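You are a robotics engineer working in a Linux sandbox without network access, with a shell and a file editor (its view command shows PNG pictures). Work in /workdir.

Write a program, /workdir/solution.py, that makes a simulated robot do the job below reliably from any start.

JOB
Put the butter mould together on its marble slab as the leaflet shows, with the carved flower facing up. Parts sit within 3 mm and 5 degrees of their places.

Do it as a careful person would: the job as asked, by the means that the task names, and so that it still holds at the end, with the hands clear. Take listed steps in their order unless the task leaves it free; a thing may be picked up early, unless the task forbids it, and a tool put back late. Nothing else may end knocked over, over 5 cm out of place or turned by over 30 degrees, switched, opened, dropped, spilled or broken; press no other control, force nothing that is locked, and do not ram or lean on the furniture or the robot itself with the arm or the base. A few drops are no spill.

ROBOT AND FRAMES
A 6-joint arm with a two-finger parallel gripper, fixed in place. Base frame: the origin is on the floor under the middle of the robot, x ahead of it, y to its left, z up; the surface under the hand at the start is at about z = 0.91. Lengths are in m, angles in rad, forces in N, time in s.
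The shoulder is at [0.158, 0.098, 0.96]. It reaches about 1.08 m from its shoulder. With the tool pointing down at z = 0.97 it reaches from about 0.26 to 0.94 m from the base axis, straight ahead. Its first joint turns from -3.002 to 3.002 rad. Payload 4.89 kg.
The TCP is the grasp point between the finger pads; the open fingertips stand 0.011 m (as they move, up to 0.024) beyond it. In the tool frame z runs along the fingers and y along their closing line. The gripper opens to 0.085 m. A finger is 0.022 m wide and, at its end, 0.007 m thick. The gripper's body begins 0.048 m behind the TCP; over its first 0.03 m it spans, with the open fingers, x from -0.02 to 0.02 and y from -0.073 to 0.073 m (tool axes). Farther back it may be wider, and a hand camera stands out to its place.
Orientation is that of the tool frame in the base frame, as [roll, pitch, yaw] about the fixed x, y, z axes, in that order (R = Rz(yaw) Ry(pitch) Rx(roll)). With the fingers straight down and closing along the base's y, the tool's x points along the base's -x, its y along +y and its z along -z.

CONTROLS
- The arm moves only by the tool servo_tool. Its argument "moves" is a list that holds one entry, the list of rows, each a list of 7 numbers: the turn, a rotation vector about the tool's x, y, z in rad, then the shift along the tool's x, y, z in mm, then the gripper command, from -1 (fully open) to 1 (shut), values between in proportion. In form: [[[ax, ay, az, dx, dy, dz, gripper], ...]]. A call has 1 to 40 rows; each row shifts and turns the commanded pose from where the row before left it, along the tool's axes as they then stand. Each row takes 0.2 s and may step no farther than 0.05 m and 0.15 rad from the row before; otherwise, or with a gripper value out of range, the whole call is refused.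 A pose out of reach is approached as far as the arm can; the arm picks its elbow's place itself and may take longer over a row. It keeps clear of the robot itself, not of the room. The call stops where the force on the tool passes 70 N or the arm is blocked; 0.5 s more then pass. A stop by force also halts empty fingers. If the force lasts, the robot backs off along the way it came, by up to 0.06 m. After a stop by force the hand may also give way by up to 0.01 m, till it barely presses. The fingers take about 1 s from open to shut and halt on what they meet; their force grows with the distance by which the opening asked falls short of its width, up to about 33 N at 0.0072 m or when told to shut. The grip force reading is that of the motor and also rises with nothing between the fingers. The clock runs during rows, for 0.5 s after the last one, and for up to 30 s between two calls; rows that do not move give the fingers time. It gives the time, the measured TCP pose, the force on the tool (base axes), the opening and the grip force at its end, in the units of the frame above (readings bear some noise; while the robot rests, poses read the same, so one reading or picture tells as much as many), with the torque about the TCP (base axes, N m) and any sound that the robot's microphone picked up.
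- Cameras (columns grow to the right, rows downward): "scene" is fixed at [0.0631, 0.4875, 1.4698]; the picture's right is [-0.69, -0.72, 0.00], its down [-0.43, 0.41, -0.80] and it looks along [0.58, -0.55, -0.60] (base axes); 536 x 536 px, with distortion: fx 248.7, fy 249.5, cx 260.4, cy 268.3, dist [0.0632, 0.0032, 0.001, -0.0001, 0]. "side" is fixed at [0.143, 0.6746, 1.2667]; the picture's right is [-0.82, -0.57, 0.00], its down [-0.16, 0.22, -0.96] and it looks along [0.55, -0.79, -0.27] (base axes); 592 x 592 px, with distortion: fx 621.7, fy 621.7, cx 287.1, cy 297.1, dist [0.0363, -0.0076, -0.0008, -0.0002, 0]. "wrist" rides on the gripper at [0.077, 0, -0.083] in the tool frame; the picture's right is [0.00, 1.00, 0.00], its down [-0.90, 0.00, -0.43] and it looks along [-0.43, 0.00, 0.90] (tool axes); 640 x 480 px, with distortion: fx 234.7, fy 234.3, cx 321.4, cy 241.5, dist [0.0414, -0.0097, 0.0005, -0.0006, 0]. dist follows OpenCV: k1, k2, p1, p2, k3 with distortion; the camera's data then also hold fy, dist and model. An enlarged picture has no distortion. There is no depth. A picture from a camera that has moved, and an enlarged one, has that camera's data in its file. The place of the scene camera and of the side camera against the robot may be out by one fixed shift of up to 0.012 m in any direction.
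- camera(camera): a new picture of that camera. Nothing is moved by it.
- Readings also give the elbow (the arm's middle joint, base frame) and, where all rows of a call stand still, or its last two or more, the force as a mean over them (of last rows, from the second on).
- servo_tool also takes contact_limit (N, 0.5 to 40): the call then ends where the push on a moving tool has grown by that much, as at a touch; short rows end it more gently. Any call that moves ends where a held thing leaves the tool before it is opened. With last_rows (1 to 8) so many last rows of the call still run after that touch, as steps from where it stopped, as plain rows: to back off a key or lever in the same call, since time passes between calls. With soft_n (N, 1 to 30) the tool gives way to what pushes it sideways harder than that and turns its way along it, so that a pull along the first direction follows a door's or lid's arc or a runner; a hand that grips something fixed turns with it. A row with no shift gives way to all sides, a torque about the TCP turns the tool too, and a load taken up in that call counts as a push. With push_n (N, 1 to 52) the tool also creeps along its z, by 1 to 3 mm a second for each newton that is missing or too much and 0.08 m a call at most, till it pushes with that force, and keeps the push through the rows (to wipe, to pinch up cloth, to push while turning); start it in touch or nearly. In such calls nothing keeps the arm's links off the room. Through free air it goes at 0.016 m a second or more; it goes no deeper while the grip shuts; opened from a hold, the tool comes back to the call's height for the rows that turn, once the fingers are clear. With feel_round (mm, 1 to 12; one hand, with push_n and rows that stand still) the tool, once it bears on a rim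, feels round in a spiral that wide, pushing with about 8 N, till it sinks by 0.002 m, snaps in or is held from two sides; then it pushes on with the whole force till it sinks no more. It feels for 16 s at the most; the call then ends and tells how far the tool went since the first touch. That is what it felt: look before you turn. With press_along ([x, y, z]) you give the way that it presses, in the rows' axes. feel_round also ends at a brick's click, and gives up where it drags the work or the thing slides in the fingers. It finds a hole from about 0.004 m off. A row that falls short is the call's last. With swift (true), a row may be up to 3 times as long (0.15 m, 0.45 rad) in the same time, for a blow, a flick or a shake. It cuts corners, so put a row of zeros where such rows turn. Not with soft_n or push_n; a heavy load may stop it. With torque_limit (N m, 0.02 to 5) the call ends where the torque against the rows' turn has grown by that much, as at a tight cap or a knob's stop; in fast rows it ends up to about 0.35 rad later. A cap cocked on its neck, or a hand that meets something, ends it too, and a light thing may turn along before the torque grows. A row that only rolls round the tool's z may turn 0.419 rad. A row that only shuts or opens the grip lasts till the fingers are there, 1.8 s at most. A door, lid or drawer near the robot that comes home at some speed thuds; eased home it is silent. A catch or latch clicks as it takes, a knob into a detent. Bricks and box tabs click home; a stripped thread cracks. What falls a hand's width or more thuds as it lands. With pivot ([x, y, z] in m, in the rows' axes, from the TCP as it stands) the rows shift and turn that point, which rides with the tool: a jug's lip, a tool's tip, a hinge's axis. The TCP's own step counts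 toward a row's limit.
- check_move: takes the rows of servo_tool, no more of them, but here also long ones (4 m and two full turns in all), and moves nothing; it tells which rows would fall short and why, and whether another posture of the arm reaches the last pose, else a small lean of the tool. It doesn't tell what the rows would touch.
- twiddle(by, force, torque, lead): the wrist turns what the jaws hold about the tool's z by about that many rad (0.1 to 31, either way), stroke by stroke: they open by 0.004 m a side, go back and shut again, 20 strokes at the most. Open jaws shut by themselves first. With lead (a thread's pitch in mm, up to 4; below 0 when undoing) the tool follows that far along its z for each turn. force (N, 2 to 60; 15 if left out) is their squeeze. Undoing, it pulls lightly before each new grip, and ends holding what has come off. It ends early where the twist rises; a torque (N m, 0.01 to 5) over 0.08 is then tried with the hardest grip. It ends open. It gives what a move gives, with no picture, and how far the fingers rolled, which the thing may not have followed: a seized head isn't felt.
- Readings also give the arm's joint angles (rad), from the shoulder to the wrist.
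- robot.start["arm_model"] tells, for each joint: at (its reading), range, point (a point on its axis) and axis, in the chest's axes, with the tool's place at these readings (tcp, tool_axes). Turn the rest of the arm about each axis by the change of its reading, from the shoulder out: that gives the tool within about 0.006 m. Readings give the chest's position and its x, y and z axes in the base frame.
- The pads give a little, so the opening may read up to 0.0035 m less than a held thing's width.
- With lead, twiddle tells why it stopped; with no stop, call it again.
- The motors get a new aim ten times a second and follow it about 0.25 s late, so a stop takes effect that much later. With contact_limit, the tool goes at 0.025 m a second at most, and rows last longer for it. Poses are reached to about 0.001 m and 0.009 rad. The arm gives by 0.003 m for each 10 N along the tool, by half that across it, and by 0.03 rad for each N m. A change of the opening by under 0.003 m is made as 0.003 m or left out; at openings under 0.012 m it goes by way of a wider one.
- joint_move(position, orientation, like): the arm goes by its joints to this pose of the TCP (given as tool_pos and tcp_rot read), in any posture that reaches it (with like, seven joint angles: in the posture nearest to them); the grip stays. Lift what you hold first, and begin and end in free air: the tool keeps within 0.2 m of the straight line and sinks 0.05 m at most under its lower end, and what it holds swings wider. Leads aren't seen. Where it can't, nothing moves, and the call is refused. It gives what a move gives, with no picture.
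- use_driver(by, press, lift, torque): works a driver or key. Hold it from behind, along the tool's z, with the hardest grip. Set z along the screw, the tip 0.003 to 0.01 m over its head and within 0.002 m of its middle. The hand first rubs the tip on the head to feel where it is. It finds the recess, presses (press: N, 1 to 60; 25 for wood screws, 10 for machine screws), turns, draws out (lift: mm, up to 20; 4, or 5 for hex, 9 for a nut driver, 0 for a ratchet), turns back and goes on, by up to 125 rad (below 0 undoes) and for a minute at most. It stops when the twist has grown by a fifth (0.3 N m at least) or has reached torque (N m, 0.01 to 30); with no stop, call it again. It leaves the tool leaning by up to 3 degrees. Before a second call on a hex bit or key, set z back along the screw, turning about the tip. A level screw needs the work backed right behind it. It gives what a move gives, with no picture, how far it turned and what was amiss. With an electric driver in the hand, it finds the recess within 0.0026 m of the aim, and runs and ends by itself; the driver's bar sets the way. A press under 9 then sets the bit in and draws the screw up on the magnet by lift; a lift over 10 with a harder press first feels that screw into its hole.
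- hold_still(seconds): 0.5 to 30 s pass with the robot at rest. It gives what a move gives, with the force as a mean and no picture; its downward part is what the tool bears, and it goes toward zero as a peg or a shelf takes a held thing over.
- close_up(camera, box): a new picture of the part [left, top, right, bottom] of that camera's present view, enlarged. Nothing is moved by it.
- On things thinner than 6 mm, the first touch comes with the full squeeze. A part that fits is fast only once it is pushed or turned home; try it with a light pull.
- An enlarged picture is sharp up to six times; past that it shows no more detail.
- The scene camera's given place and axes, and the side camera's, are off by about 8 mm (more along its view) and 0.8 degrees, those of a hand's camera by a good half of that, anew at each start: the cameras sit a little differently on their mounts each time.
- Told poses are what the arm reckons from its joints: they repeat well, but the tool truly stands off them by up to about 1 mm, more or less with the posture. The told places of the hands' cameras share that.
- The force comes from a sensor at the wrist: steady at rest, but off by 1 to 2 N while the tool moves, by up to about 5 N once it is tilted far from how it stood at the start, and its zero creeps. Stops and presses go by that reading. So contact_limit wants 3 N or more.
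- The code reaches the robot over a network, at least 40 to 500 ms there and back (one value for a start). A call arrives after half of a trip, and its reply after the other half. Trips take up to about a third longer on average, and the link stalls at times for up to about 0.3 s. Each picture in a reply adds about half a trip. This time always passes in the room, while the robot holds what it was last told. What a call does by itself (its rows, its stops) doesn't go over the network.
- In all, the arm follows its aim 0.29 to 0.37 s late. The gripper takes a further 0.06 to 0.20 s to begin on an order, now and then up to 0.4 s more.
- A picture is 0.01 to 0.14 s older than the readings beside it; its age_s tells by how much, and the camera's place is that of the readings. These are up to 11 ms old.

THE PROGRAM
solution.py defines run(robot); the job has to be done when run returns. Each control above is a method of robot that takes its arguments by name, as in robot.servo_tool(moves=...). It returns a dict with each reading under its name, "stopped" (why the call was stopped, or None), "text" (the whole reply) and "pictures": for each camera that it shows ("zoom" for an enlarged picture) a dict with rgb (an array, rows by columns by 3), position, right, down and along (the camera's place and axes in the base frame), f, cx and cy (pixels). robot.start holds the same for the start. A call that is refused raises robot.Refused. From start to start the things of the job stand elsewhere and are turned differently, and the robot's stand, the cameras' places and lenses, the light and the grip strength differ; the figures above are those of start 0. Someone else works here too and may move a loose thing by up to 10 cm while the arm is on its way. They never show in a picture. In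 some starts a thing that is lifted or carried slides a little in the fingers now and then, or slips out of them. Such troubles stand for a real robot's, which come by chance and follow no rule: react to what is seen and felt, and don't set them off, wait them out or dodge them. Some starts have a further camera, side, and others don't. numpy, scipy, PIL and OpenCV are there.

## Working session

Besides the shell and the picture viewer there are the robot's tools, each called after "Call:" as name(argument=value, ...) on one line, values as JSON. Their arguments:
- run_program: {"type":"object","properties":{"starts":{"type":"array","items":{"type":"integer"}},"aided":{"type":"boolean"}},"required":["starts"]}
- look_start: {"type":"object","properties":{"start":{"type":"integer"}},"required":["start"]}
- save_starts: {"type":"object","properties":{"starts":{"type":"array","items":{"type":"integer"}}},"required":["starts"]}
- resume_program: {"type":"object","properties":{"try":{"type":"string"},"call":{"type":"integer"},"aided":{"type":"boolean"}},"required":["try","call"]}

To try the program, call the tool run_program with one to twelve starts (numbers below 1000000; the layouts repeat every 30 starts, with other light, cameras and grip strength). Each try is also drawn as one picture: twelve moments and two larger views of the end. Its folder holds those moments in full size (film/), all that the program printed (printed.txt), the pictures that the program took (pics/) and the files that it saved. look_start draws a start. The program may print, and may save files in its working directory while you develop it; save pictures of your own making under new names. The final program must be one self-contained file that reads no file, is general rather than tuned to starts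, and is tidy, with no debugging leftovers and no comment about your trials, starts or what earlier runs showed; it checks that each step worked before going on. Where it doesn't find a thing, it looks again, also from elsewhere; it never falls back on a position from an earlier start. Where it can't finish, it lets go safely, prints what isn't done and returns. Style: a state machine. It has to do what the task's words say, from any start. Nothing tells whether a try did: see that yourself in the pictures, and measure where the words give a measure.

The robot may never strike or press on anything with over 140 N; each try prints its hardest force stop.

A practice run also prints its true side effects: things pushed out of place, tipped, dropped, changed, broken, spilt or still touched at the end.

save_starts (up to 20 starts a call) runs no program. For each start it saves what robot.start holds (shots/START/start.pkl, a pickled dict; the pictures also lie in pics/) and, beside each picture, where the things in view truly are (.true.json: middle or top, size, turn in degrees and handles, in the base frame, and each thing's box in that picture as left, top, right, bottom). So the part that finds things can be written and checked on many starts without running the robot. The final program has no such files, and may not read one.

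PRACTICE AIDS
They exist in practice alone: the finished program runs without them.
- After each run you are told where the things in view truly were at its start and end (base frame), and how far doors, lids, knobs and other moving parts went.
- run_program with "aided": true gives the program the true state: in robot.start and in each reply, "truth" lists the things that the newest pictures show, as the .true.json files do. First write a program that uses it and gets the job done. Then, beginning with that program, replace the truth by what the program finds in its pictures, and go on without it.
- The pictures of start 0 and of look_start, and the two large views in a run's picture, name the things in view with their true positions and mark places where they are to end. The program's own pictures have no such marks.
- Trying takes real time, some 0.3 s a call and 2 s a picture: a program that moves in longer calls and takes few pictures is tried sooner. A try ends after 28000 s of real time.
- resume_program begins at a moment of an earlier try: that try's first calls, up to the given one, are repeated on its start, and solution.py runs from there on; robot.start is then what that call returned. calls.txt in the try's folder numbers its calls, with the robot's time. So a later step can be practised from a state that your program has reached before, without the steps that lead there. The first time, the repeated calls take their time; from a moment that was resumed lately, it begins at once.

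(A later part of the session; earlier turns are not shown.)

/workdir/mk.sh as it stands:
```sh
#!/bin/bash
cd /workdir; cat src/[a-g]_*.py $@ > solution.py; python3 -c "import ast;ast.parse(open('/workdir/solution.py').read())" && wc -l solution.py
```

Call:
run_program(starts=[84,85,86,87,88,89])

```text
start 84: the program ran to its end; ended at 807 s after 312 calls; force stops 0; side effects: none; picture: runs/030_start84/film.png
truly, at the start (base frame, m): marble slab middle [0.611, -0.342, 0.928], turned -115.0 degrees; long mould wall middle [0.789, -0.224, 0.943], turned -100.0 degrees; short mould wall middle [0.905, -0.09, 0.953], turned -90.0 degrees; long mould wall middle [0.943, -0.26, 0.953], turned 90.0 degrees; short mould wall middle [0.905, -0.15, 0.953], turned -90.0 degrees; carved flower block middle [0.646, 0.183, 0.929], turned -106.0 degrees; mould collar middle [0.59, -0.045, 0.925], turned -70.0 degrees; butter presser middle [0.724, 0.161, 0.962], turned -106.0 degrees
truly, at the end (base frame, m): marble slab middle [0.611, -0.342, 0.928], turned -115.0 degrees; long mould wall middle [0.58, -0.327, 0.959], turned -115.0 degrees; short mould wall middle [0.589, -0.392, 0.959], turned -115.0 degrees; long mould wall middle [0.643, -0.357, 0.959], turned 65.0 degrees; short mould wall middle [0.635, -0.292, 0.959], turned 65.0 degrees; carved flower block middle [0.611, -0.342, 0.947], turned -115.0 degrees; mould collar middle [0.611, -0.341, 0.984], turned -115.0 degrees; butter presser middle [0.611, -0.342, 0.998], turned -115.0 degrees; bread bin lid middle [0.91, -0.51, 1.119], turned 90.0 degrees; bread bin middle [0.91, -0.51, 1.002], turned 90.0 degrees; dog treat middle [0.689, -0.714, 0.928], turned -90.0 degrees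; yellow cone middle [0.803, -0.711, 0.945], turned -90.0 degrees; dog treat middle [0.637, -0.741, 0.928], turned -90.0 degrees; dog treat middle [0.741, -0.741, 0.928], turned -90.0 degrees; dog treat middle [0.689, -0.768, 0.928], turned -90.0 degrees
truly, parts that move: spice carousel turntable turns from 0 (shut) to 360 (open) degrees: 0 at the start, 0 to 0 on the way, 0 at the end; toaster cancel button slides from 0 (shut) to 2 (open) mm: -0 at the start, -0 to -0 on the way, -0 at the end; toaster lever slides from 0 (shut) to 76 (open) mm: -0 at the start, -0 to -0 on the way, -0 at the end
plan: no grip leaves room for the hand
plan: no grip leaves room for the hand
plan: no grip leaves room for the hand

start 85: the program ran to its end; ended at 541 s after 217 calls; force stops 0; side effects: none; picture: runs/030_start85/film.png
truly, at the start (base frame, m): marble slab middle [0.592, -0.4, 0.928], turned -107.0 degrees; long mould wall middle [0.869, -0.213, 0.953], turned -90.0 degrees; short mould wall middle [0.908, -0.043, 0.953], turned -90.0 degrees; long mould wall middle [0.811, -0.234, 0.943], turned -98.0 degrees; short mould wall middle [0.907, -0.103, 0.953], turned -90.0 degrees; carved flower block middle [0.649, 0.217, 0.929], turned -86.0 degrees; mould collar middle [0.613, -0.059, 0.924], turned 32.0 degrees; butter presser middle [0.731, 0.223, 0.962], turned -86.0 degrees; butter print board middle [0.697, 0.123, 0.915], turned -86.0 degrees
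truly, at the end (base frame, m): marble slab middle [0.592, -0.4, 0.928], turned -107.0 degrees; long mould wall middle [0.625, -0.41, 0.959], turned 74.0 degrees; short mould wall middle [0.576, -0.452, 0.959], turned -107.0 degrees; long mould wall middle [0.559, -0.39, 0.959], turned -106.0 degrees; short mould wall middle [0.607, -0.347, 0.959], turned 73.0 degrees; carved flower block middle [0.592, -0.4, 0.947], turned -107.0 degrees; mould collar middle [0.593, -0.401, 0.984], turned 74.0 degrees; butter presser middle [0.592, -0.4, 0.998], turned -107.0 degrees; dog treat middle [0.637, -0.691, 0.928], turned -90.0 degrees
truly, parts that move: spice carousel turntable turns from 0 (shut) to 360 (open) degrees: 0 at the start, 0 to 0 on the way, 0 at the end; toaster lever slides from 0 (shut) to 76 (open) mm: -0 at the start, -0 to -0 on the way, -0 at the end

start 86: the program ran to its end; ended at 636 s after 244 calls; force stops 0; side effects: none; picture: runs/030_start86/film.png
truly, at the start (base frame, m): marble slab middle [0.59, -0.224, 0.928], turned -120.0 degrees; long mould wall middle [0.75, -0.019, 0.943], turned 6.0 degrees; short mould wall middle [0.905, 0.06, 0.953], turned -90.0 degrees; long mould wall middle [0.943, -0.11, 0.953], turned 90.0 degrees; short mould wall middle [0.905, 0.0, 0.953], turned -90.0 degrees; carved flower block middle [0.634, 0.308, 0.929], turned -105.0 degrees; mould collar middle [0.525, 0.032, 0.923], turned -29.0 degrees; butter presser middle [0.713, 0.287, 0.962], turned -105.0 degrees; butter print board middle [0.649, 0.204, 0.915], turned -105.0 degrees
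truly, at the end (base frame, m): marble slab middle [0.59, -0.224, 0.928], turned -120.0 degrees; long mould wall middle [0.56, -0.207, 0.959], turned -120.0 degrees; short mould wall middle [0.563, -0.272, 0.959], turned -120.0 degrees; long mould wall middle [0.62, -0.241, 0.959], turned 60.0 degrees; short mould wall middle [0.618, -0.176, 0.959], turned -120.0 degrees; carved flower block middle [0.59, -0.224, 0.947], turned -120.0 degrees; mould collar middle [0.591, -0.224, 0.984], turned -120.0 degrees; butter presser middle [0.591, -0.223, 0.998], turned -120.0 degrees; bread bin lid middle [0.91, -0.36, 1.119], turned 90.0 degrees; bread bin middle [0.91, -0.36, 1.002], turned 90.0 degrees; dog treat middle [0.689, -0.564, 0.928], turned -90.0 degrees; dog treat middle [0.637, -0.591, 0.928], turned -90.0 degrees; yellow cone middle [0.803, -0.561, 0.945], turned -90.0 degrees; dog treat middle [0.741, -0.591, 0.928], turned -90.0 degrees; dog treat middle [0.689, -0.618, 0.928], turned -90.0 degrees; dog treat middle [0.637, -0.645, 0.928], turned -90.0 degrees
truly, parts that move: spice carousel turntable turns from 0 (shut) to 360 (open) degrees: 0 at the start, 0 to 0 on the way, 0 at the end

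start 87: the program ran to its end; ended at 801 s after 310 calls; force stops 0; side effects: none; picture: runs/030_start87/film.png
truly, at the start (base frame, m): marble slab middle [0.524, -0.263, 0.928], turned 139.0 degrees; long mould wall middle [0.749, 0.012, 0.943], turned -83.0 degrees; short mould wall middle [0.855, 0.01, 0.953], turned -90.0 degrees; long mould wall middle [0.719, -0.209, 0.943], turned 148.0 degrees; short mould wall middle [0.855, -0.05, 0.953], turned -90.0 degrees; carved flower block middle [0.538, 0.236, 0.929], turned -74.0 degrees; mould collar middle [0.61, -0.043, 0.925], turned 47.0 degrees; butter presser middle [0.616, 0.259, 0.962], turned -74.0 degrees
truly, at the end (base frame, m): marble slab middle [0.524, -0.263, 0.928], turned 139.0 degrees; long mould wall middle [0.501, -0.29, 0.959], turned -41.0 degrees; short mould wall middle [0.566, -0.3, 0.959], turned -41.0 degrees; long mould wall middle [0.547, -0.238, 0.959], turned 139.0 degrees; short mould wall middle [0.483, -0.227, 0.959], turned 139.0 degrees; carved flower block middle [0.524, -0.264, 0.947], turned -41.0 degrees; mould collar middle [0.525, -0.265, 0.984], turned 139.0 degrees; butter presser middle [0.525, -0.264, 0.998], turned -42.0 degrees; bread bin lid middle [0.86, -0.41, 1.119], turned 90.0 degrees; bread bin middle [0.86, -0.41, 1.002], turned 90.0 degrees; butter wall board middle [0.855, -0.1, 0.921], turned -90.0 degrees
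truly, parts that move: spice carousel turntable turns from 0 (shut) to 360 (open) degrees: 0 at the start, 0 to 0 on the way, 0 at the end
take: the part has slipped out of the fingers
take: the part is no longer where it was seen

start 88: the program ran to its end; ended at 639 s after 240 calls; force stops 0; side effects: none; picture: runs/030_start88/film.png
truly, at the start (base frame, m): marble slab middle [0.487, -0.201, 0.928], turned -21.0 degrees; long mould wall middle [0.767, -0.11, 0.953], turned -90.0 degrees; short mould wall middle [0.805, 0.06, 0.953], turned -90.0 degrees; long mould wall middle [0.635, -0.095, 0.943], turned -98.0 degrees; short mould wall middle [0.805, 0.0, 0.953], turned -90.0 degrees; carved flower block middle [0.513, 0.336, 0.929], turned -87.0 degrees; mould collar middle [0.558, 0.071, 0.926], turned -161.0 degrees; butter presser middle [0.595, 0.34, 0.962], turned -87.0 degrees; butter print board middle [0.559, 0.241, 0.915], turned -87.0 degrees
truly, at the end (base frame, m): marble slab middle [0.487, -0.201, 0.928], turned -21.0 degrees; long mould wall middle [0.499, -0.169, 0.959], turned 159.0 degrees; short mould wall middle [0.538, -0.221, 0.959], turned -21.0 degrees; long mould wall middle [0.474, -0.234, 0.959], turned -21.0 degrees; short mould wall middle [0.435, -0.182, 0.959], turned 159.0 degrees; carved flower block middle [0.487, -0.202, 0.947], turned -21.0 degrees; mould collar middle [0.487, -0.202, 0.984], turned -21.0 degrees; butter presser middle [0.486, -0.202, 0.998], turned -21.0 degrees; bread bin lid middle [0.81, -0.36, 1.119], turned 90.0 degrees; butter wall board middle [0.805, -0.05, 0.921], turned -90.0 degrees; bread bin middle [0.81, -0.36, 1.002], turned 90.0 degrees; spice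 jar middle [0.861, 0.161, 0.983], turned -45.0 degrees
truly, parts that move: spice carousel turntable turns from 0 (shut) to 360 (open) degrees: 0 at the start, 0 to 0 on the way, 0 at the end; toaster cancel button slides from 0 (shut) to 2 (open) mm: -0 at the start, -0 to -0 on the way, -0 at the end; toaster lever slides from 0 (shut) to 76 (open) mm: -0 at the start, -0 to -0 on the way, -0 at the end; toaster browning dial turns from 0 (shut) to 250 (open) degrees: 100 at the start, 100 to 100 on the way, 100 at the end

start 89: the program ran to its end; ended at 857 s after 330 calls; force stops 0; side effects: none; picture: runs/030_start89/film.png
truly, at the start (base frame, m): marble slab middle [0.519, -0.165, 0.928], turned -41.0 degrees; long mould wall middle [0.72, -0.164, 0.943], turned 82.0 degrees; short mould wall middle [0.805, 0.01, 0.953], turned -90.0 degrees; long mould wall middle [0.843, -0.16, 0.953], turned 90.0 degrees; short mould wall middle [0.805, -0.05, 0.953], turned -90.0 degrees; carved flower block middle [0.576, 0.253, 0.929], turned -94.0 degrees; mould collar middle [0.562, 0.087, 0.928], turned -118.0 degrees; butter presser middle [0.657, 0.247, 0.962], turned -94.0 degrees; bread bin lid middle [0.81, -0.41, 1.119], turned 90.0 degrees; bread bin middle [0.81, -0.41, 1.002], turned 90.0 degrees; dog treat middle [0.589, -0.614, 0.928], turned -90.0 degrees; yellow cone middle [0.703, -0.611, 0.945], turned -90.0 degrees; dog treat middle [0.537, -0.641, 0.928], turned -90.0 degrees
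truly, at the end (base frame, m): marble slab middle [0.519, -0.165, 0.928], turned -41.0 degrees; long mould wall middle [0.543, -0.138, 0.959], turned 139.0 degrees; short mould wall middle [0.562, -0.2, 0.959], turned -41.0 degrees; long mould wall middle [0.497, -0.191, 0.959], turned -41.0 degrees; short mould wall middle [0.478, -0.128, 0.959], turned 139.0 degrees; carved flower block middle [0.52, -0.164, 0.947], turned -41.0 degrees; mould collar middle [0.52, -0.165, 0.984], turned -41.0 degrees; butter presser middle [0.519, -0.164, 0.998], turned -41.0 degrees; bread bin lid middle [0.81, -0.41, 1.119], turned 90.0 degrees; bread bin middle [0.81, -0.41, 1.002], turned 90.0 degrees; dog treat middle [0.589, -0.614, 0.928], turned -90.0 degrees; dog treat middle [0.537, -0.641, 0.928], turned -90.0 degrees
truly, parts that move: spice carousel turntable turns from 0 (shut) to 360 (open) degrees: 0 at the start, 0 to 0 on the way, 0 at the end; toaster cancel button slides from 0 (shut) to 2 (open) mm: -0 at the start, -0 to -0 on the way, -0 at the end
carry: the part has slipped out of the fingers
carry: the part has slipped out of the fingers
```

View /workdir/runs/030_start84/film.png

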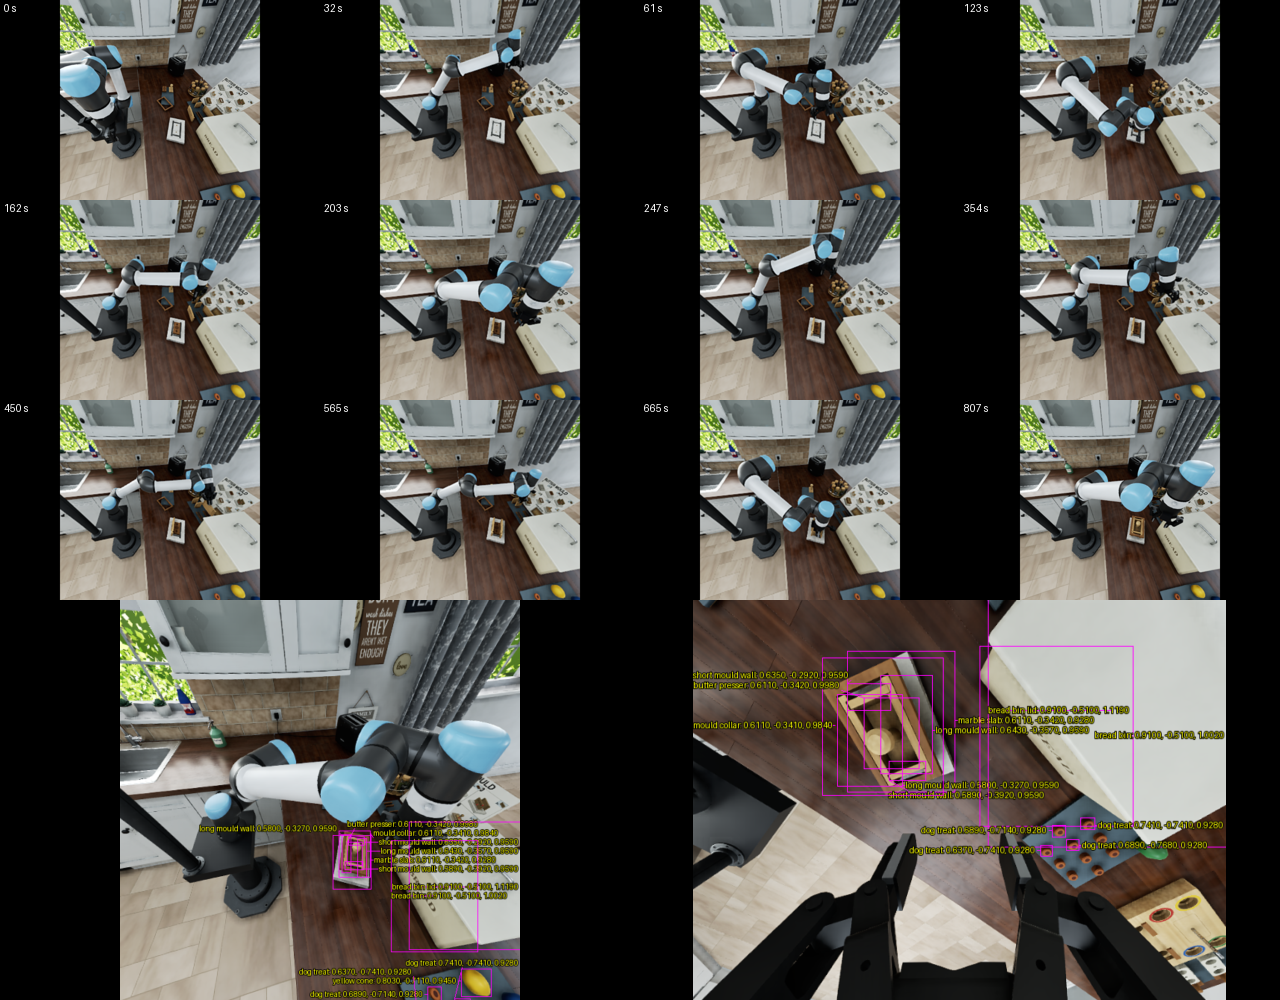

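```bash
cd /workdir && ls runs/030_start84 runs/030_start84/pics | head -120 && sed -n 1,400p runs/030_start84/calls.txt | cut -c1-120 | awk 'NR%1==0' | grep -n camera\( | head -60; cat rd.py | head -60
```

```text
runs/030_start84:
calls.txt
film
film.png
pics
printed.txt
solution.py

runs/030_start84/pics:
000_scene.json
000_scene.png
000_side.json
000_side.png
000_wrist.json
000_wrist.png
005_wrist.json
005_wrist.png
007_wrist.json
007_wrist.png
010_wrist.json
010_wrist.png
012_wrist.json
012_wrist.png
015_wrist.json
015_wrist.png
017_wrist.json
017_wrist.png
020_wrist.json
020_wrist.png
022_wrist.json
022_wrist.png
025_zoom.json
025_zoom.png
028_zoom.json
028_zoom.png
030_zoom.json
030_zoom.png
033_zoom.json
033_zoom.png
036_zoom.json
036_zoom.png
038_zoom.json
038_zoom.png
041_zoom.json
041_zoom.png
043_zoom.json
043_zoom.png
051_zoom.json
051_zoom.png
052_zoom.json
052_zoom.png
054_zoom.json
054_zoom.png
055_zoom.json
055_zoom.png
063_zoom.json
063_zoom.png
065_zoom.json
065_zoom.png
068_zoom.json
068_zoom.png
070_zoom.json
070_zoom.png
074_zoom.json
074_zoom.png
076_zoom.json
076_zoom.png
084_zoom.json
084_zoom.png
085_zoom.json
085_zoom.png
087_zoom.json
087_zoom.png
088_zoom.json
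088_zoom.png
095_zoom.json
095_zoom.png
098_zoom.json
098_zoom.png
100_zoom.json
100_zoom.png
102_zoom.json
102_zoom.png
110_wrist.json
110_wrist.png
112_wrist.json
112_wrist.png
114_wrist.json
114_wrist.png
116_wrist.json
116_wrist.png
119_wrist.json
119_wrist.png
121_wrist.json
121_wrist.png
123_wrist.json
123_wrist.png
125_wrist.json
125_wrist.png
128_zoom.json
128_zoom.png
130_zoom.json
130_zoom.png
137_wrist.json
137_wrist.png
139_wrist.json
139_wrist.png
141_wrist.json
141_wrist.png
143_wrist.json
143_wrist.png
146_wrist.json
146_wrist.png
148_wrist.json
148_wrist.png
150_wrist.json
150_wrist.png
153_zoom.json
153_zoom.png
155_zoom.json
from dev import *
import json
def rundata(d):
    D=pickle.load(open(d+'/data.pkl','rb'));m=Mount(D['mount'][0]);m.error,m.white=D['mount'][1:]
    D['m']=m;D['view']=lambda p:View(p['pic'],m,p['width'])
    D['survey']=[D['view'](p) for p in D['pics'] if p['state']=='survey' and 'dist' in p['pic']][:8]
    D['at']=lambda n:D['view'](next(p for p in D['pics'] if p['n']==n))
    return D
def true_things(s):
    out={}
    for f in glob.glob(f'/workdir/shots/{s%30}/pics/*.true.json')+glob.glob(f'/workdir/shots/{s%30+30}/pics/*.true.json'):
        for t in json.load(open(f))['things']: out[(t['name'],tuple(np.round(t['centre'],2)))]=t
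    return list(out.values())
def find_all(views):
    things=[(SLAB,T.pose) for T in search(SLAB,views,1,[])]
    for shape,c in ((COLLAR,1),(BLOCK,1),(PRESSER,1),(LONG_WALL,2),(SHORT_WALL,2)):
        things+=[(shape,T.pose) for T in search(shape,views,c,things)]
    return things
def map_image(views,g,things,truth,level=COUNTER):
    tot=0;cnt=0
    for v in views:
        px=v.project(GRID+level*Z);seen=v.sample(v.free,px)
        tot=tot+v.sample(v.rgb,px)*seen[...,None];cnt=cnt+seen
    img=np.clip(tot/(cnt[...,None]+1e-3)*1.3,0,255).astype(np.uint8)
    img=cv2.resize(img,None,fx=2,fy=2)
    def cont(mask,col):
        cs,_=cv2.findContours(cv2.resize(mask.astype(np.uint8),None,fx=2,fy=2,interpolation=0),cv2.RETR_LIST,cv2.CHAIN_APPROX_NONE);cv2.drawContours(img,cs,-1,col,1)
    cont(g.room==0,(255,0,0));cont(g.level>COUNTER,(0,128,255));cont(g.bare,(255,255,0))
    P=lambda p:tuple(int(v) for v in ((p[:2]-GRID[0,0,:2])/CELL*2)[::-1])
    for s,T in things:
        for p in apply(T,s.points): cv2.circle(img,P(p),0,(0,255,0))
    for t in truth:
        if t['name'] in NAMES: continue
        R=turn(t['yaw']*DEG*Z)[:3,:3];c=np.array(t['centre']);h=np.array(t['size'])/2
        cv2.polylines(img,[np.array([P(c+R@(h*k)) for k in([1,1,0],[1,-1,0],[-1,-1,0],[-1,1,0])])],True,(255,0,255),1)
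    return img[::-1,::-1].copy()
class FakeRobot:
    def __init__(s,start): s.start=start
def planner_at(D,k):
    P=D["plans"][k];arm=Arm(FakeRobot(D["start"]));arm.kinematics.spare_shoulder(counter_is_near(D["survey"]));arm.joints=P['joints'];arm.aim=P['aim'];pl=Planner(arm)
    g=Ground.__new__(Ground);g.__dict__.update(P['ground']);pl.ground=g
    for n,T,i in P['things']:
        t=Part(globals()[n],T);t.place=None if i is None else PLACES[i];pl.things.append(t)
    return pl,pl.things[P['part']]
def why(pl,tool,opening,part):
    j=pl.reach(tool)
    if j is None: return 'reach'
    _,axes,points=pl.arm.kinematics.forward(j);corners=[*points[2:5],points[5]-.1*axes[5],points[5]]
    links=np.concatenate([np.linspace(a,b,6) for a,b in zip(corners,corners[1:])])
    G=gripper(round(opening/MM));p=apply(tool,G.skin)
    return 'q6 %.2f links tall %.0f hand tall %.0f floor %.0f things %s'%(j[5],pl.ground.distance(links).min()/MM-50,pl.ground.distance(p).min()/MM,pl.ground.height(p).min()/MM,[round(gap(G,tool,*t)/MM) for t in pl.others(part)])
```

```bash
cd /workdir && ./mk.sh src/x_debug.py && cat src/x_debug.py | head -120
```

```text
1665 solution.py

import pickle,time,sys
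np.set_printoptions(precision=2,suppress=True,linewidth=200)
NAME={id(v):k for k,v in list(globals().items()) if isinstance(v,Shape)}
LOG=open('log.txt','w')
def log(*a): print(*a,file=LOG,flush=True)
def six(T):
    s=to_six(T); return np.r_[s[:3]/MM,s[3:]/DEG]
def draw(view,items):
    img=np.clip(view.rgb,0,255).astype(np.uint8)
    for shape,T in items:
        ok=~shape.hides(shape.points+1e-4*(shape.faces_a+shape.faces_b),apply(inv(T),view.pose[:3,3]))
        for u in view.project(apply(T,shape.points[ok])):
            if np.abs(u).max()<5000: cv2.circle(img,tuple(np.round(u*16).astype(int)),10,(0,255,0),-1,cv2.LINE_AA,4)
    return img
class Spy:
    def __init__(s,robot): s.r=robot;s.n=0;s.job=None;s.state='';s.pics=[]
    def __getattr__(s,n):
        f=getattr(s.r,n)
        if n in('start','Refused'): return f
        def g(**k):
            o=f(**k);s.n+=1;j=s.job
            if n in('camera','close_up'):
                s.pics.append(dict(n=s.n,state=s.state,pic=list(o['pictures'].values())[0],width=j.arm.width,tool=j.arm.pose,truth=o.get('truth')))
            elif 'out of reach' in o['text']: log('    #%d REACH'%s.n,o['tool_pos'],o['joint angles'],o['text'][o['text'].find('out of reach'):][:200].split('\n')[0])
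            elif s.state in VERBOSE or o['stopped']:
                P=pose(o['tool_pos'],Rotation.from_euler('xyz',o['tcp_rot']).as_matrix());e='';F=np.array(o.get('mean force',o['wrist_force']));M=np.array(o['wrist_torque'])
                if j.held is not None and getattr(j,'seat',None) is not None and s.state not in('take',):
                    e=six(inv(j.seat)@P@j.held);F=j.seat[:3,:3].T@F;M=j.seat[:3,:3].T@M
                if s.state=='take' and j.held is None: e=six(inv(j.part.pose@j.grip.tool)@P)
                log('    #%d t%.0f'%(s.n,o['t']),len(k.get('moves',[[]])[0]),{a:b for a,b in k.items() if a not in('moves','press_along')} or '',e,'F',F.round(1),'M',M,'w%.1f'%(o['width']/MM),(o['stopped'] or '')[:60])
                if 'feel_round' in k: log('      ',o['text'][o['text'].find('the tool went'):][:200].replace('\n',' | '))
            return o
        return g
VERBOSE=('drag','insert','take','set_down','recover')
_fit=fit
def fit(shape,guess,views,spread,reach=6*MM,others=(),frame=None):
    f=_fit(shape,guess,views,spread,reach,others,frame)
    if SPY.state not in('survey','inspect'):
        log('    fit #%d'%SPY.n,NAME[id(shape)],'%.2f'%f.share,six(inv(guess)@f.pose))
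        cv2.imwrite('fit_%03d_%s.jpg'%(SPY.n,NAME[id(shape)]),np.hstack([draw(v,[(shape,f.pose)]) for v in views])[...,::-1])
        FITS.append((SPY.n,NAME[id(shape)],guess,spread,reach,[(NAME[id(s)],T) for s,T in others],frame,f.pose))
    return f
FITS=[];PLANS=[]
_settle=settle
def settle(view,shape,held,pads):
    h=_settle(view,shape,held,pads)
    if h is not held: log('    SLID',six(inv(held)@h))
    return h
def wrap(name):
    f=getattr(Job,name)
    def g(self):
        SPY.state=name;log('%s #%d t%.0f'%(name,SPY.n,self.arm.reply['t']),NAME[id(self.part.shape)] if self.part and name!='choose' else '')
        if name=='plan': PLANS.append(dict(n=SPY.n,things=[(NAME[id(t.shape)],t.pose,next((k for k,p in enumerate(PLACES) if p is t.place),None)) for t in self.planner.things],part=self.planner.things.index(self.part),joints=self.arm.joints,aim=self.arm.aim,ground=self.planner.ground.__dict__))
        try: r=f(self)
        except Trouble as e: log('  TROUBLE',e);raise
        if name=='plan' and r==self.take: log('   grip',six(self.grip.tool@inv(DOWN)),'%.0f'%(self.grip.opening/MM),'->',self.place.name if self.place else six(self.goal))
        if name=='inspect': log('   pose',self.part.middle/MM,self.part.up,'tilt %.1f'%(np.arccos(min(1,np.abs(self.part.pose[2,:3]).max()))/DEG))
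        if name=='survey': log('   found',[(NAME[id(t.shape)],(t.middle/MM).round().tolist(),t.up.tolist()) for t in self.planner.things if not t.place])
        if name=='check' and self.goal is not None: log('   result',six(inv(self.slab.pose@self.goal)@self.part.pose),bool(self.part.place))
        return r
    g.__name__=name;setattr(Job,name,g)
_identify=identify
def identify(shape,guess,views,others,reach):
    f=_identify(shape,guess,views,others,reach)
    if SPY.state=='inspect':
        log('    identify %.2f'%f.share,six(inv(guess)@f.pose))
        cv2.imwrite('fit_%03d_%s.jpg'%(SPY.n,NAME[id(shape)]),np.hstack([draw(v,[(shape,f.pose)]) for v in views])[...,::-1])
    return f
for _n in 'survey choose inspect plan take carry line_up insert release check recover finish set_down let_go drag'.split():
    if hasattr(Job,_n): wrap(_n)
def run(robot):
    global SPY
    SPY=Spy(robot);job=Job(SPY);SPY.job=job
    try: job.run()
    finally:
        m=job.eye.mount
        pickle.dump(dict(pics=SPY.pics,fits=FITS,plans=PLANS,start={k:v for k,v in robot.start.items() if k!='pictures'},mount=(m.told,m.error,m.white)),open('data.pkl','wb'))
        print('troubles',job.troubles,'cpu %.0f'%time.process_time())
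```

Call:
run_program(starts=[84])

```text
start 84: the program ran to its end; ended at 973 s after 398 calls; force stops 0; side effects: none; picture: runs/031_start84/film.png
truly, at the start (base frame, m): marble slab middle [0.611, -0.342, 0.928], turned -115.0 degrees; long mould wall middle [0.789, -0.224, 0.943], turned -100.0 degrees; short mould wall middle [0.905, -0.09, 0.953], turned -90.0 degrees; long mould wall middle [0.943, -0.26, 0.953], turned 90.0 degrees; short mould wall middle [0.905, -0.15, 0.953], turned -90.0 degrees; carved flower block middle [0.646, 0.183, 0.929], turned -106.0 degrees; mould collar middle [0.59, -0.045, 0.925], turned -70.0 degrees; butter presser middle [0.724, 0.161, 0.962], turned -106.0 degrees
truly, at the end (base frame, m): marble slab middle [0.611, -0.342, 0.928], turned -115.0 degrees; long mould wall middle [0.579, -0.327, 0.959], turned -115.0 degrees; short mould wall middle [0.588, -0.391, 0.959], turned -115.0 degrees; long mould wall middle [0.643, -0.357, 0.959], turned 65.0 degrees; short mould wall middle [0.634, -0.292, 0.959], turned 65.0 degrees; carved flower block middle [0.611, -0.342, 0.947], turned -115.0 degrees; mould collar middle [0.61, -0.342, 0.984], turned -115.0 degrees; butter presser middle [0.611, -0.342, 0.998], turned -115.0 degrees; bread bin lid middle [0.91, -0.51, 1.119], turned 90.0 degrees; bread bin middle [0.91, -0.51, 1.002], turned 90.0 degrees; dog treat middle [0.689, -0.714, 0.928], turned -90.0 degrees; yellow cone middle [0.803, -0.711, 0.945], turned -90.0 degrees; dog treat middle [0.637, -0.741, 0.928], turned -90.0 degrees; dog treat middle [0.741, -0.741, 0.928], turned -90.0 degrees; dog treat middle [0.689, -0.768, 0.928], turned -90.0 degrees
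truly, parts that move: spice carousel turntable turns from 0 (shut) to 360 (open) degrees: 0 at the start, 0 to 0 on the way, 0 at the end; toaster cancel button slides from 0 (shut) to 2 (open) mm: -0 at the start, -0 to -0 on the way, -0 at the end
take: the part is no longer where it was seen
plan: no grip leaves room for the hand
take: the part has slipped out of the fingers
troubles 3 cpu 159
```

```bash
cd /workdir && grep -v '^    ' runs/031_start84/log.txt | cut -c1-330 | head -120
```

```text
survey #0 t0 
   found [('SLAB', [612.0, -342.0, 928.0], [0.0, 0.0, 1.0]), ('COLLAR', [590.0, -46.0, 926.0], [0.0, 0.0, 1.0]), ('BLOCK', [646.0, 184.0, 929.0], [0.0, 0.0, 1.0]), ('PRESSER', [725.0, 161.0, 962.0], [0.0, 0.0, 1.0]), ('LONG_WALL', [789.0, -225.0, 943.0], [0.0, 0.0, 1.0]), ('LONG_WALL', [941.0, -261.0, 953.0], [0.0, 0.0, 1.0]), (
choose #26 t61 
inspect #26 t61 BLOCK
   pose [645.09 182.96 929.52] [0. 0. 1.] tilt 0.0
plan #30 t100 BLOCK
   grip [ 33.48   0.    28.29  23.49   0.   178.46] 66 -> flower block
take #30 t100 BLOCK
  TROUBLE the part is no longer where it was seen
recover #35 t115 BLOCK
survey #36 t116 BLOCK
   found [('SLAB', [612.0, -342.0, 928.0], [0.0, 0.0, 1.0]), ('COLLAR', [590.0, -46.0, 926.0], [0.0, 0.0, 1.0]), ('BLOCK', [664.0, 160.0, 930.0], [0.0, 0.0, 1.0]), ('PRESSER', [725.0, 161.0, 963.0], [0.0, 0.0, 1.0]), ('LONG_WALL', [789.0, -225.0, 944.0], [0.0, 0.0, 1.0]), ('LONG_WALL', [942.0, -261.0, 955.0], [0.0, 0.0, 1.0]), (
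choose #55 t157 
inspect #55 t157 BLOCK
   pose [664.25 158.98 929.44] [0. 0. 1.] tilt 0.0
plan #59 t189 BLOCK
  TROUBLE no grip leaves room for the hand
recover #59 t189 BLOCK
survey #60 t193 BLOCK
   found [('SLAB', [612.0, -342.0, 928.0], [0.0, 0.0, 1.0]), ('COLLAR', [590.0, -46.0, 926.0], [0.0, 0.0, 1.0]), ('BLOCK', [664.0, 160.0, 929.0], [0.0, 0.0, 1.0]), ('PRESSER', [725.0, 161.0, 962.0], [0.0, 0.0, 1.0]), ('LONG_WALL', [942.0, -261.0, 954.0], [0.0, 0.0, 1.0]), ('LONG_WALL', [791.0, -226.0, 942.0], [0.0, 0.0, 1.0]), (
choose #76 t226 
inspect #76 t226 BLOCK
   pose [663.99 159.22 928.66] [0. 0. 1.] tilt 0.0
plan #80 t262 BLOCK
   grip [ -42.97    0.     27.74   68.88   -0.   -166.3 ] 66 -> [520. 180. 910.   0.   0.  90.]
take #80 t262 BLOCK
set_down #88 t281 BLOCK
release #92 t290 BLOCK
inspect #95 t295 BLOCK
   pose [521.01 180.01 919.66] [0. 0. 1.] tilt 0.0
plan #99 t302 BLOCK
   grip [   0.      0.     26.16    0.     -0.   -180.  ] 66 -> flower block
take #99 t302 BLOCK
carry #107 t318 BLOCK
line_up #108 t324 BLOCK
insert #113 t326 BLOCK
release #114 t331 BLOCK
check #117 t336 BLOCK
   result [-0.  0.  0. -0. -0. -0.] True
choose #121 t344 
inspect #121 t344 LONG_WALL
   pose [ 789.62 -224.03  943.87] [0. 0. 1.] tilt 0.0
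plan #125 t351 LONG_WALL
   grip [  20.    0.   80.    0.   -0. -180.] 28 -> long wall
take #125 t351 LONG_WALL
  TROUBLE the part has slipped out of the fingers
recover #133 t367 LONG_WALL
survey #134 t369 LONG_WALL
   found [('SLAB', [612.0, -342.0, 928.0], [0.0, 0.0, 1.0]), ('COLLAR', [590.0, -46.0, 925.0], [0.0, 0.0, 1.0]), ('PRESSER', [725.0, 162.0, 962.0], [0.0, 0.0, 1.0]), ('LONG_WALL', [943.0, -261.0, 953.0], [0.0, 0.0, 1.0]), ('LONG_WALL', [828.0, -187.0, 927.0], [0.0, 1.0, 0.0]), ('SHORT_WALL', [905.0, -91.0, 953.0], [0.0, 0.0, 1.0
choose #153 t407 
inspect #153 t407 LONG_WALL
   pose [ 827.85 -186.02  928.88] [0. 1. 0.] tilt 13.9
plan #157 t440 LONG_WALL
   grip [ 23.    15.91  33.   -90.     0.    -0.  ] 84 -> [467.   140.   916.    69.28  69.28  69.28]
take #157 t440 LONG_WALL
set_down #166 t466 LONG_WALL
release #170 t478 LONG_WALL
inspect #173 t483 LONG_WALL
   pose [501.71 139.85 918.57] [0. 1. 0.] tilt 0.0
plan #177 t490 LONG_WALL
   grip [ 35.45  16.53  33.   -84.92  35.18 -35.18] 84 -> [467.   142.5  978.   127.28  -0.   127.28]
take #177 t490 LONG_WALL
set_down #185 t507 LONG_WALL
release #189 t519 LONG_WALL
inspect #192 t524 LONG_WALL
   pose [501.85 139.28 978.5 ] [1. 0. 0.] tilt 0.0
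plan #196 t531 LONG_WALL
   grip [ 65.1    0.    70.32  68.88   0.   166.3 ] 30 -> [501.77 141.77 910.     0.     0.   135.  ]
take #196 t531 LONG_WALL
set_down #204 t552 LONG_WALL
release #209 t568 LONG_WALL
inspect #212 t573 LONG_WALL
   pose [501.11 139.21 943.55] [0. 0. 1.] tilt 0.0
plan #216 t583 LONG_WALL
   grip [  20.    0.   80.    0.   -0. -180.] 28 -> long wall
take #216 t583 LONG_WALL
carry #224 t598 LONG_WALL
line_up #225 t604 LONG_WALL
insert #230 t606 LONG_WALL
release #231 t615 LONG_WALL
check #234 t620 LONG_WALL
   result [ 0.  0.  0. -0. -0. -0.] True
choose #238 t627 
inspect #238 t627 LONG_WALL
   pose [ 942.69 -260.09  954.08] [0. 0. 1.] tilt 0.0
plan #242 t634 LONG_WALL
   grip [-17.32   0.    80.6   -0.   -45.    -0.  ] 28 -> [497.5 140.  910.   -0.   -0.  -90. ]
take #242 t634 LONG_WALL
set_down #250 t655 LONG_WALL
release #254 t667 LONG_WALL
inspect #257 t672 LONG_WALL
   pose [501.67 137.28 943.25] [0. 0. 1.] tilt 0.0
plan #261 t680 LONG_WALL
   grip [  20.    0.   80.    0.   -0. -180.] 28 -> long wall
take #261 t680 LONG_WALL
carry #270 t704 LONG_WALL
line_up #271 t711 LONG_WALL
insert #276 t713 LONG_WALL
release #277 t722 LONG_WALL
check #280 t727 LONG_WALL
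   result [ 0. -0.  0. -0.  0.  0.] True
choose #284 t734 
inspect #284 t734 SHORT_WALL
   pose [ 910.49 -150.57  953.17] [0. 0. 1.] tilt 0.0
plan #288 t742 SHORT_WALL
   grip [ -6.34   0.    70.51  -0.   -15.    -0.  ] 26 -> short wall
take #288 t742 SHORT_WALL
carry #296 t762 SHORT_WALL
line_up #298 t773 SHORT_WALL
insert #303 t775 SHORT_WALL
release #305 t790 SHORT_WALL
check #308 t795 SHORT_WALL
   result [-0.  0.  0.  0. -0.  0.] True
choose #312 t800 
inspect #312 t800 SHORT_WALL
   pose [905.56 -90.03 953.3 ] [0. 0. 1.] tilt 0.0
plan #316 t808 SHORT_WALL
   grip [   0.     0.    68.5    0.    -0.  -180. ] 26 -> short wall
take #316 t808 SHORT_WALL
carry #324 t824 SHORT_WALL
```

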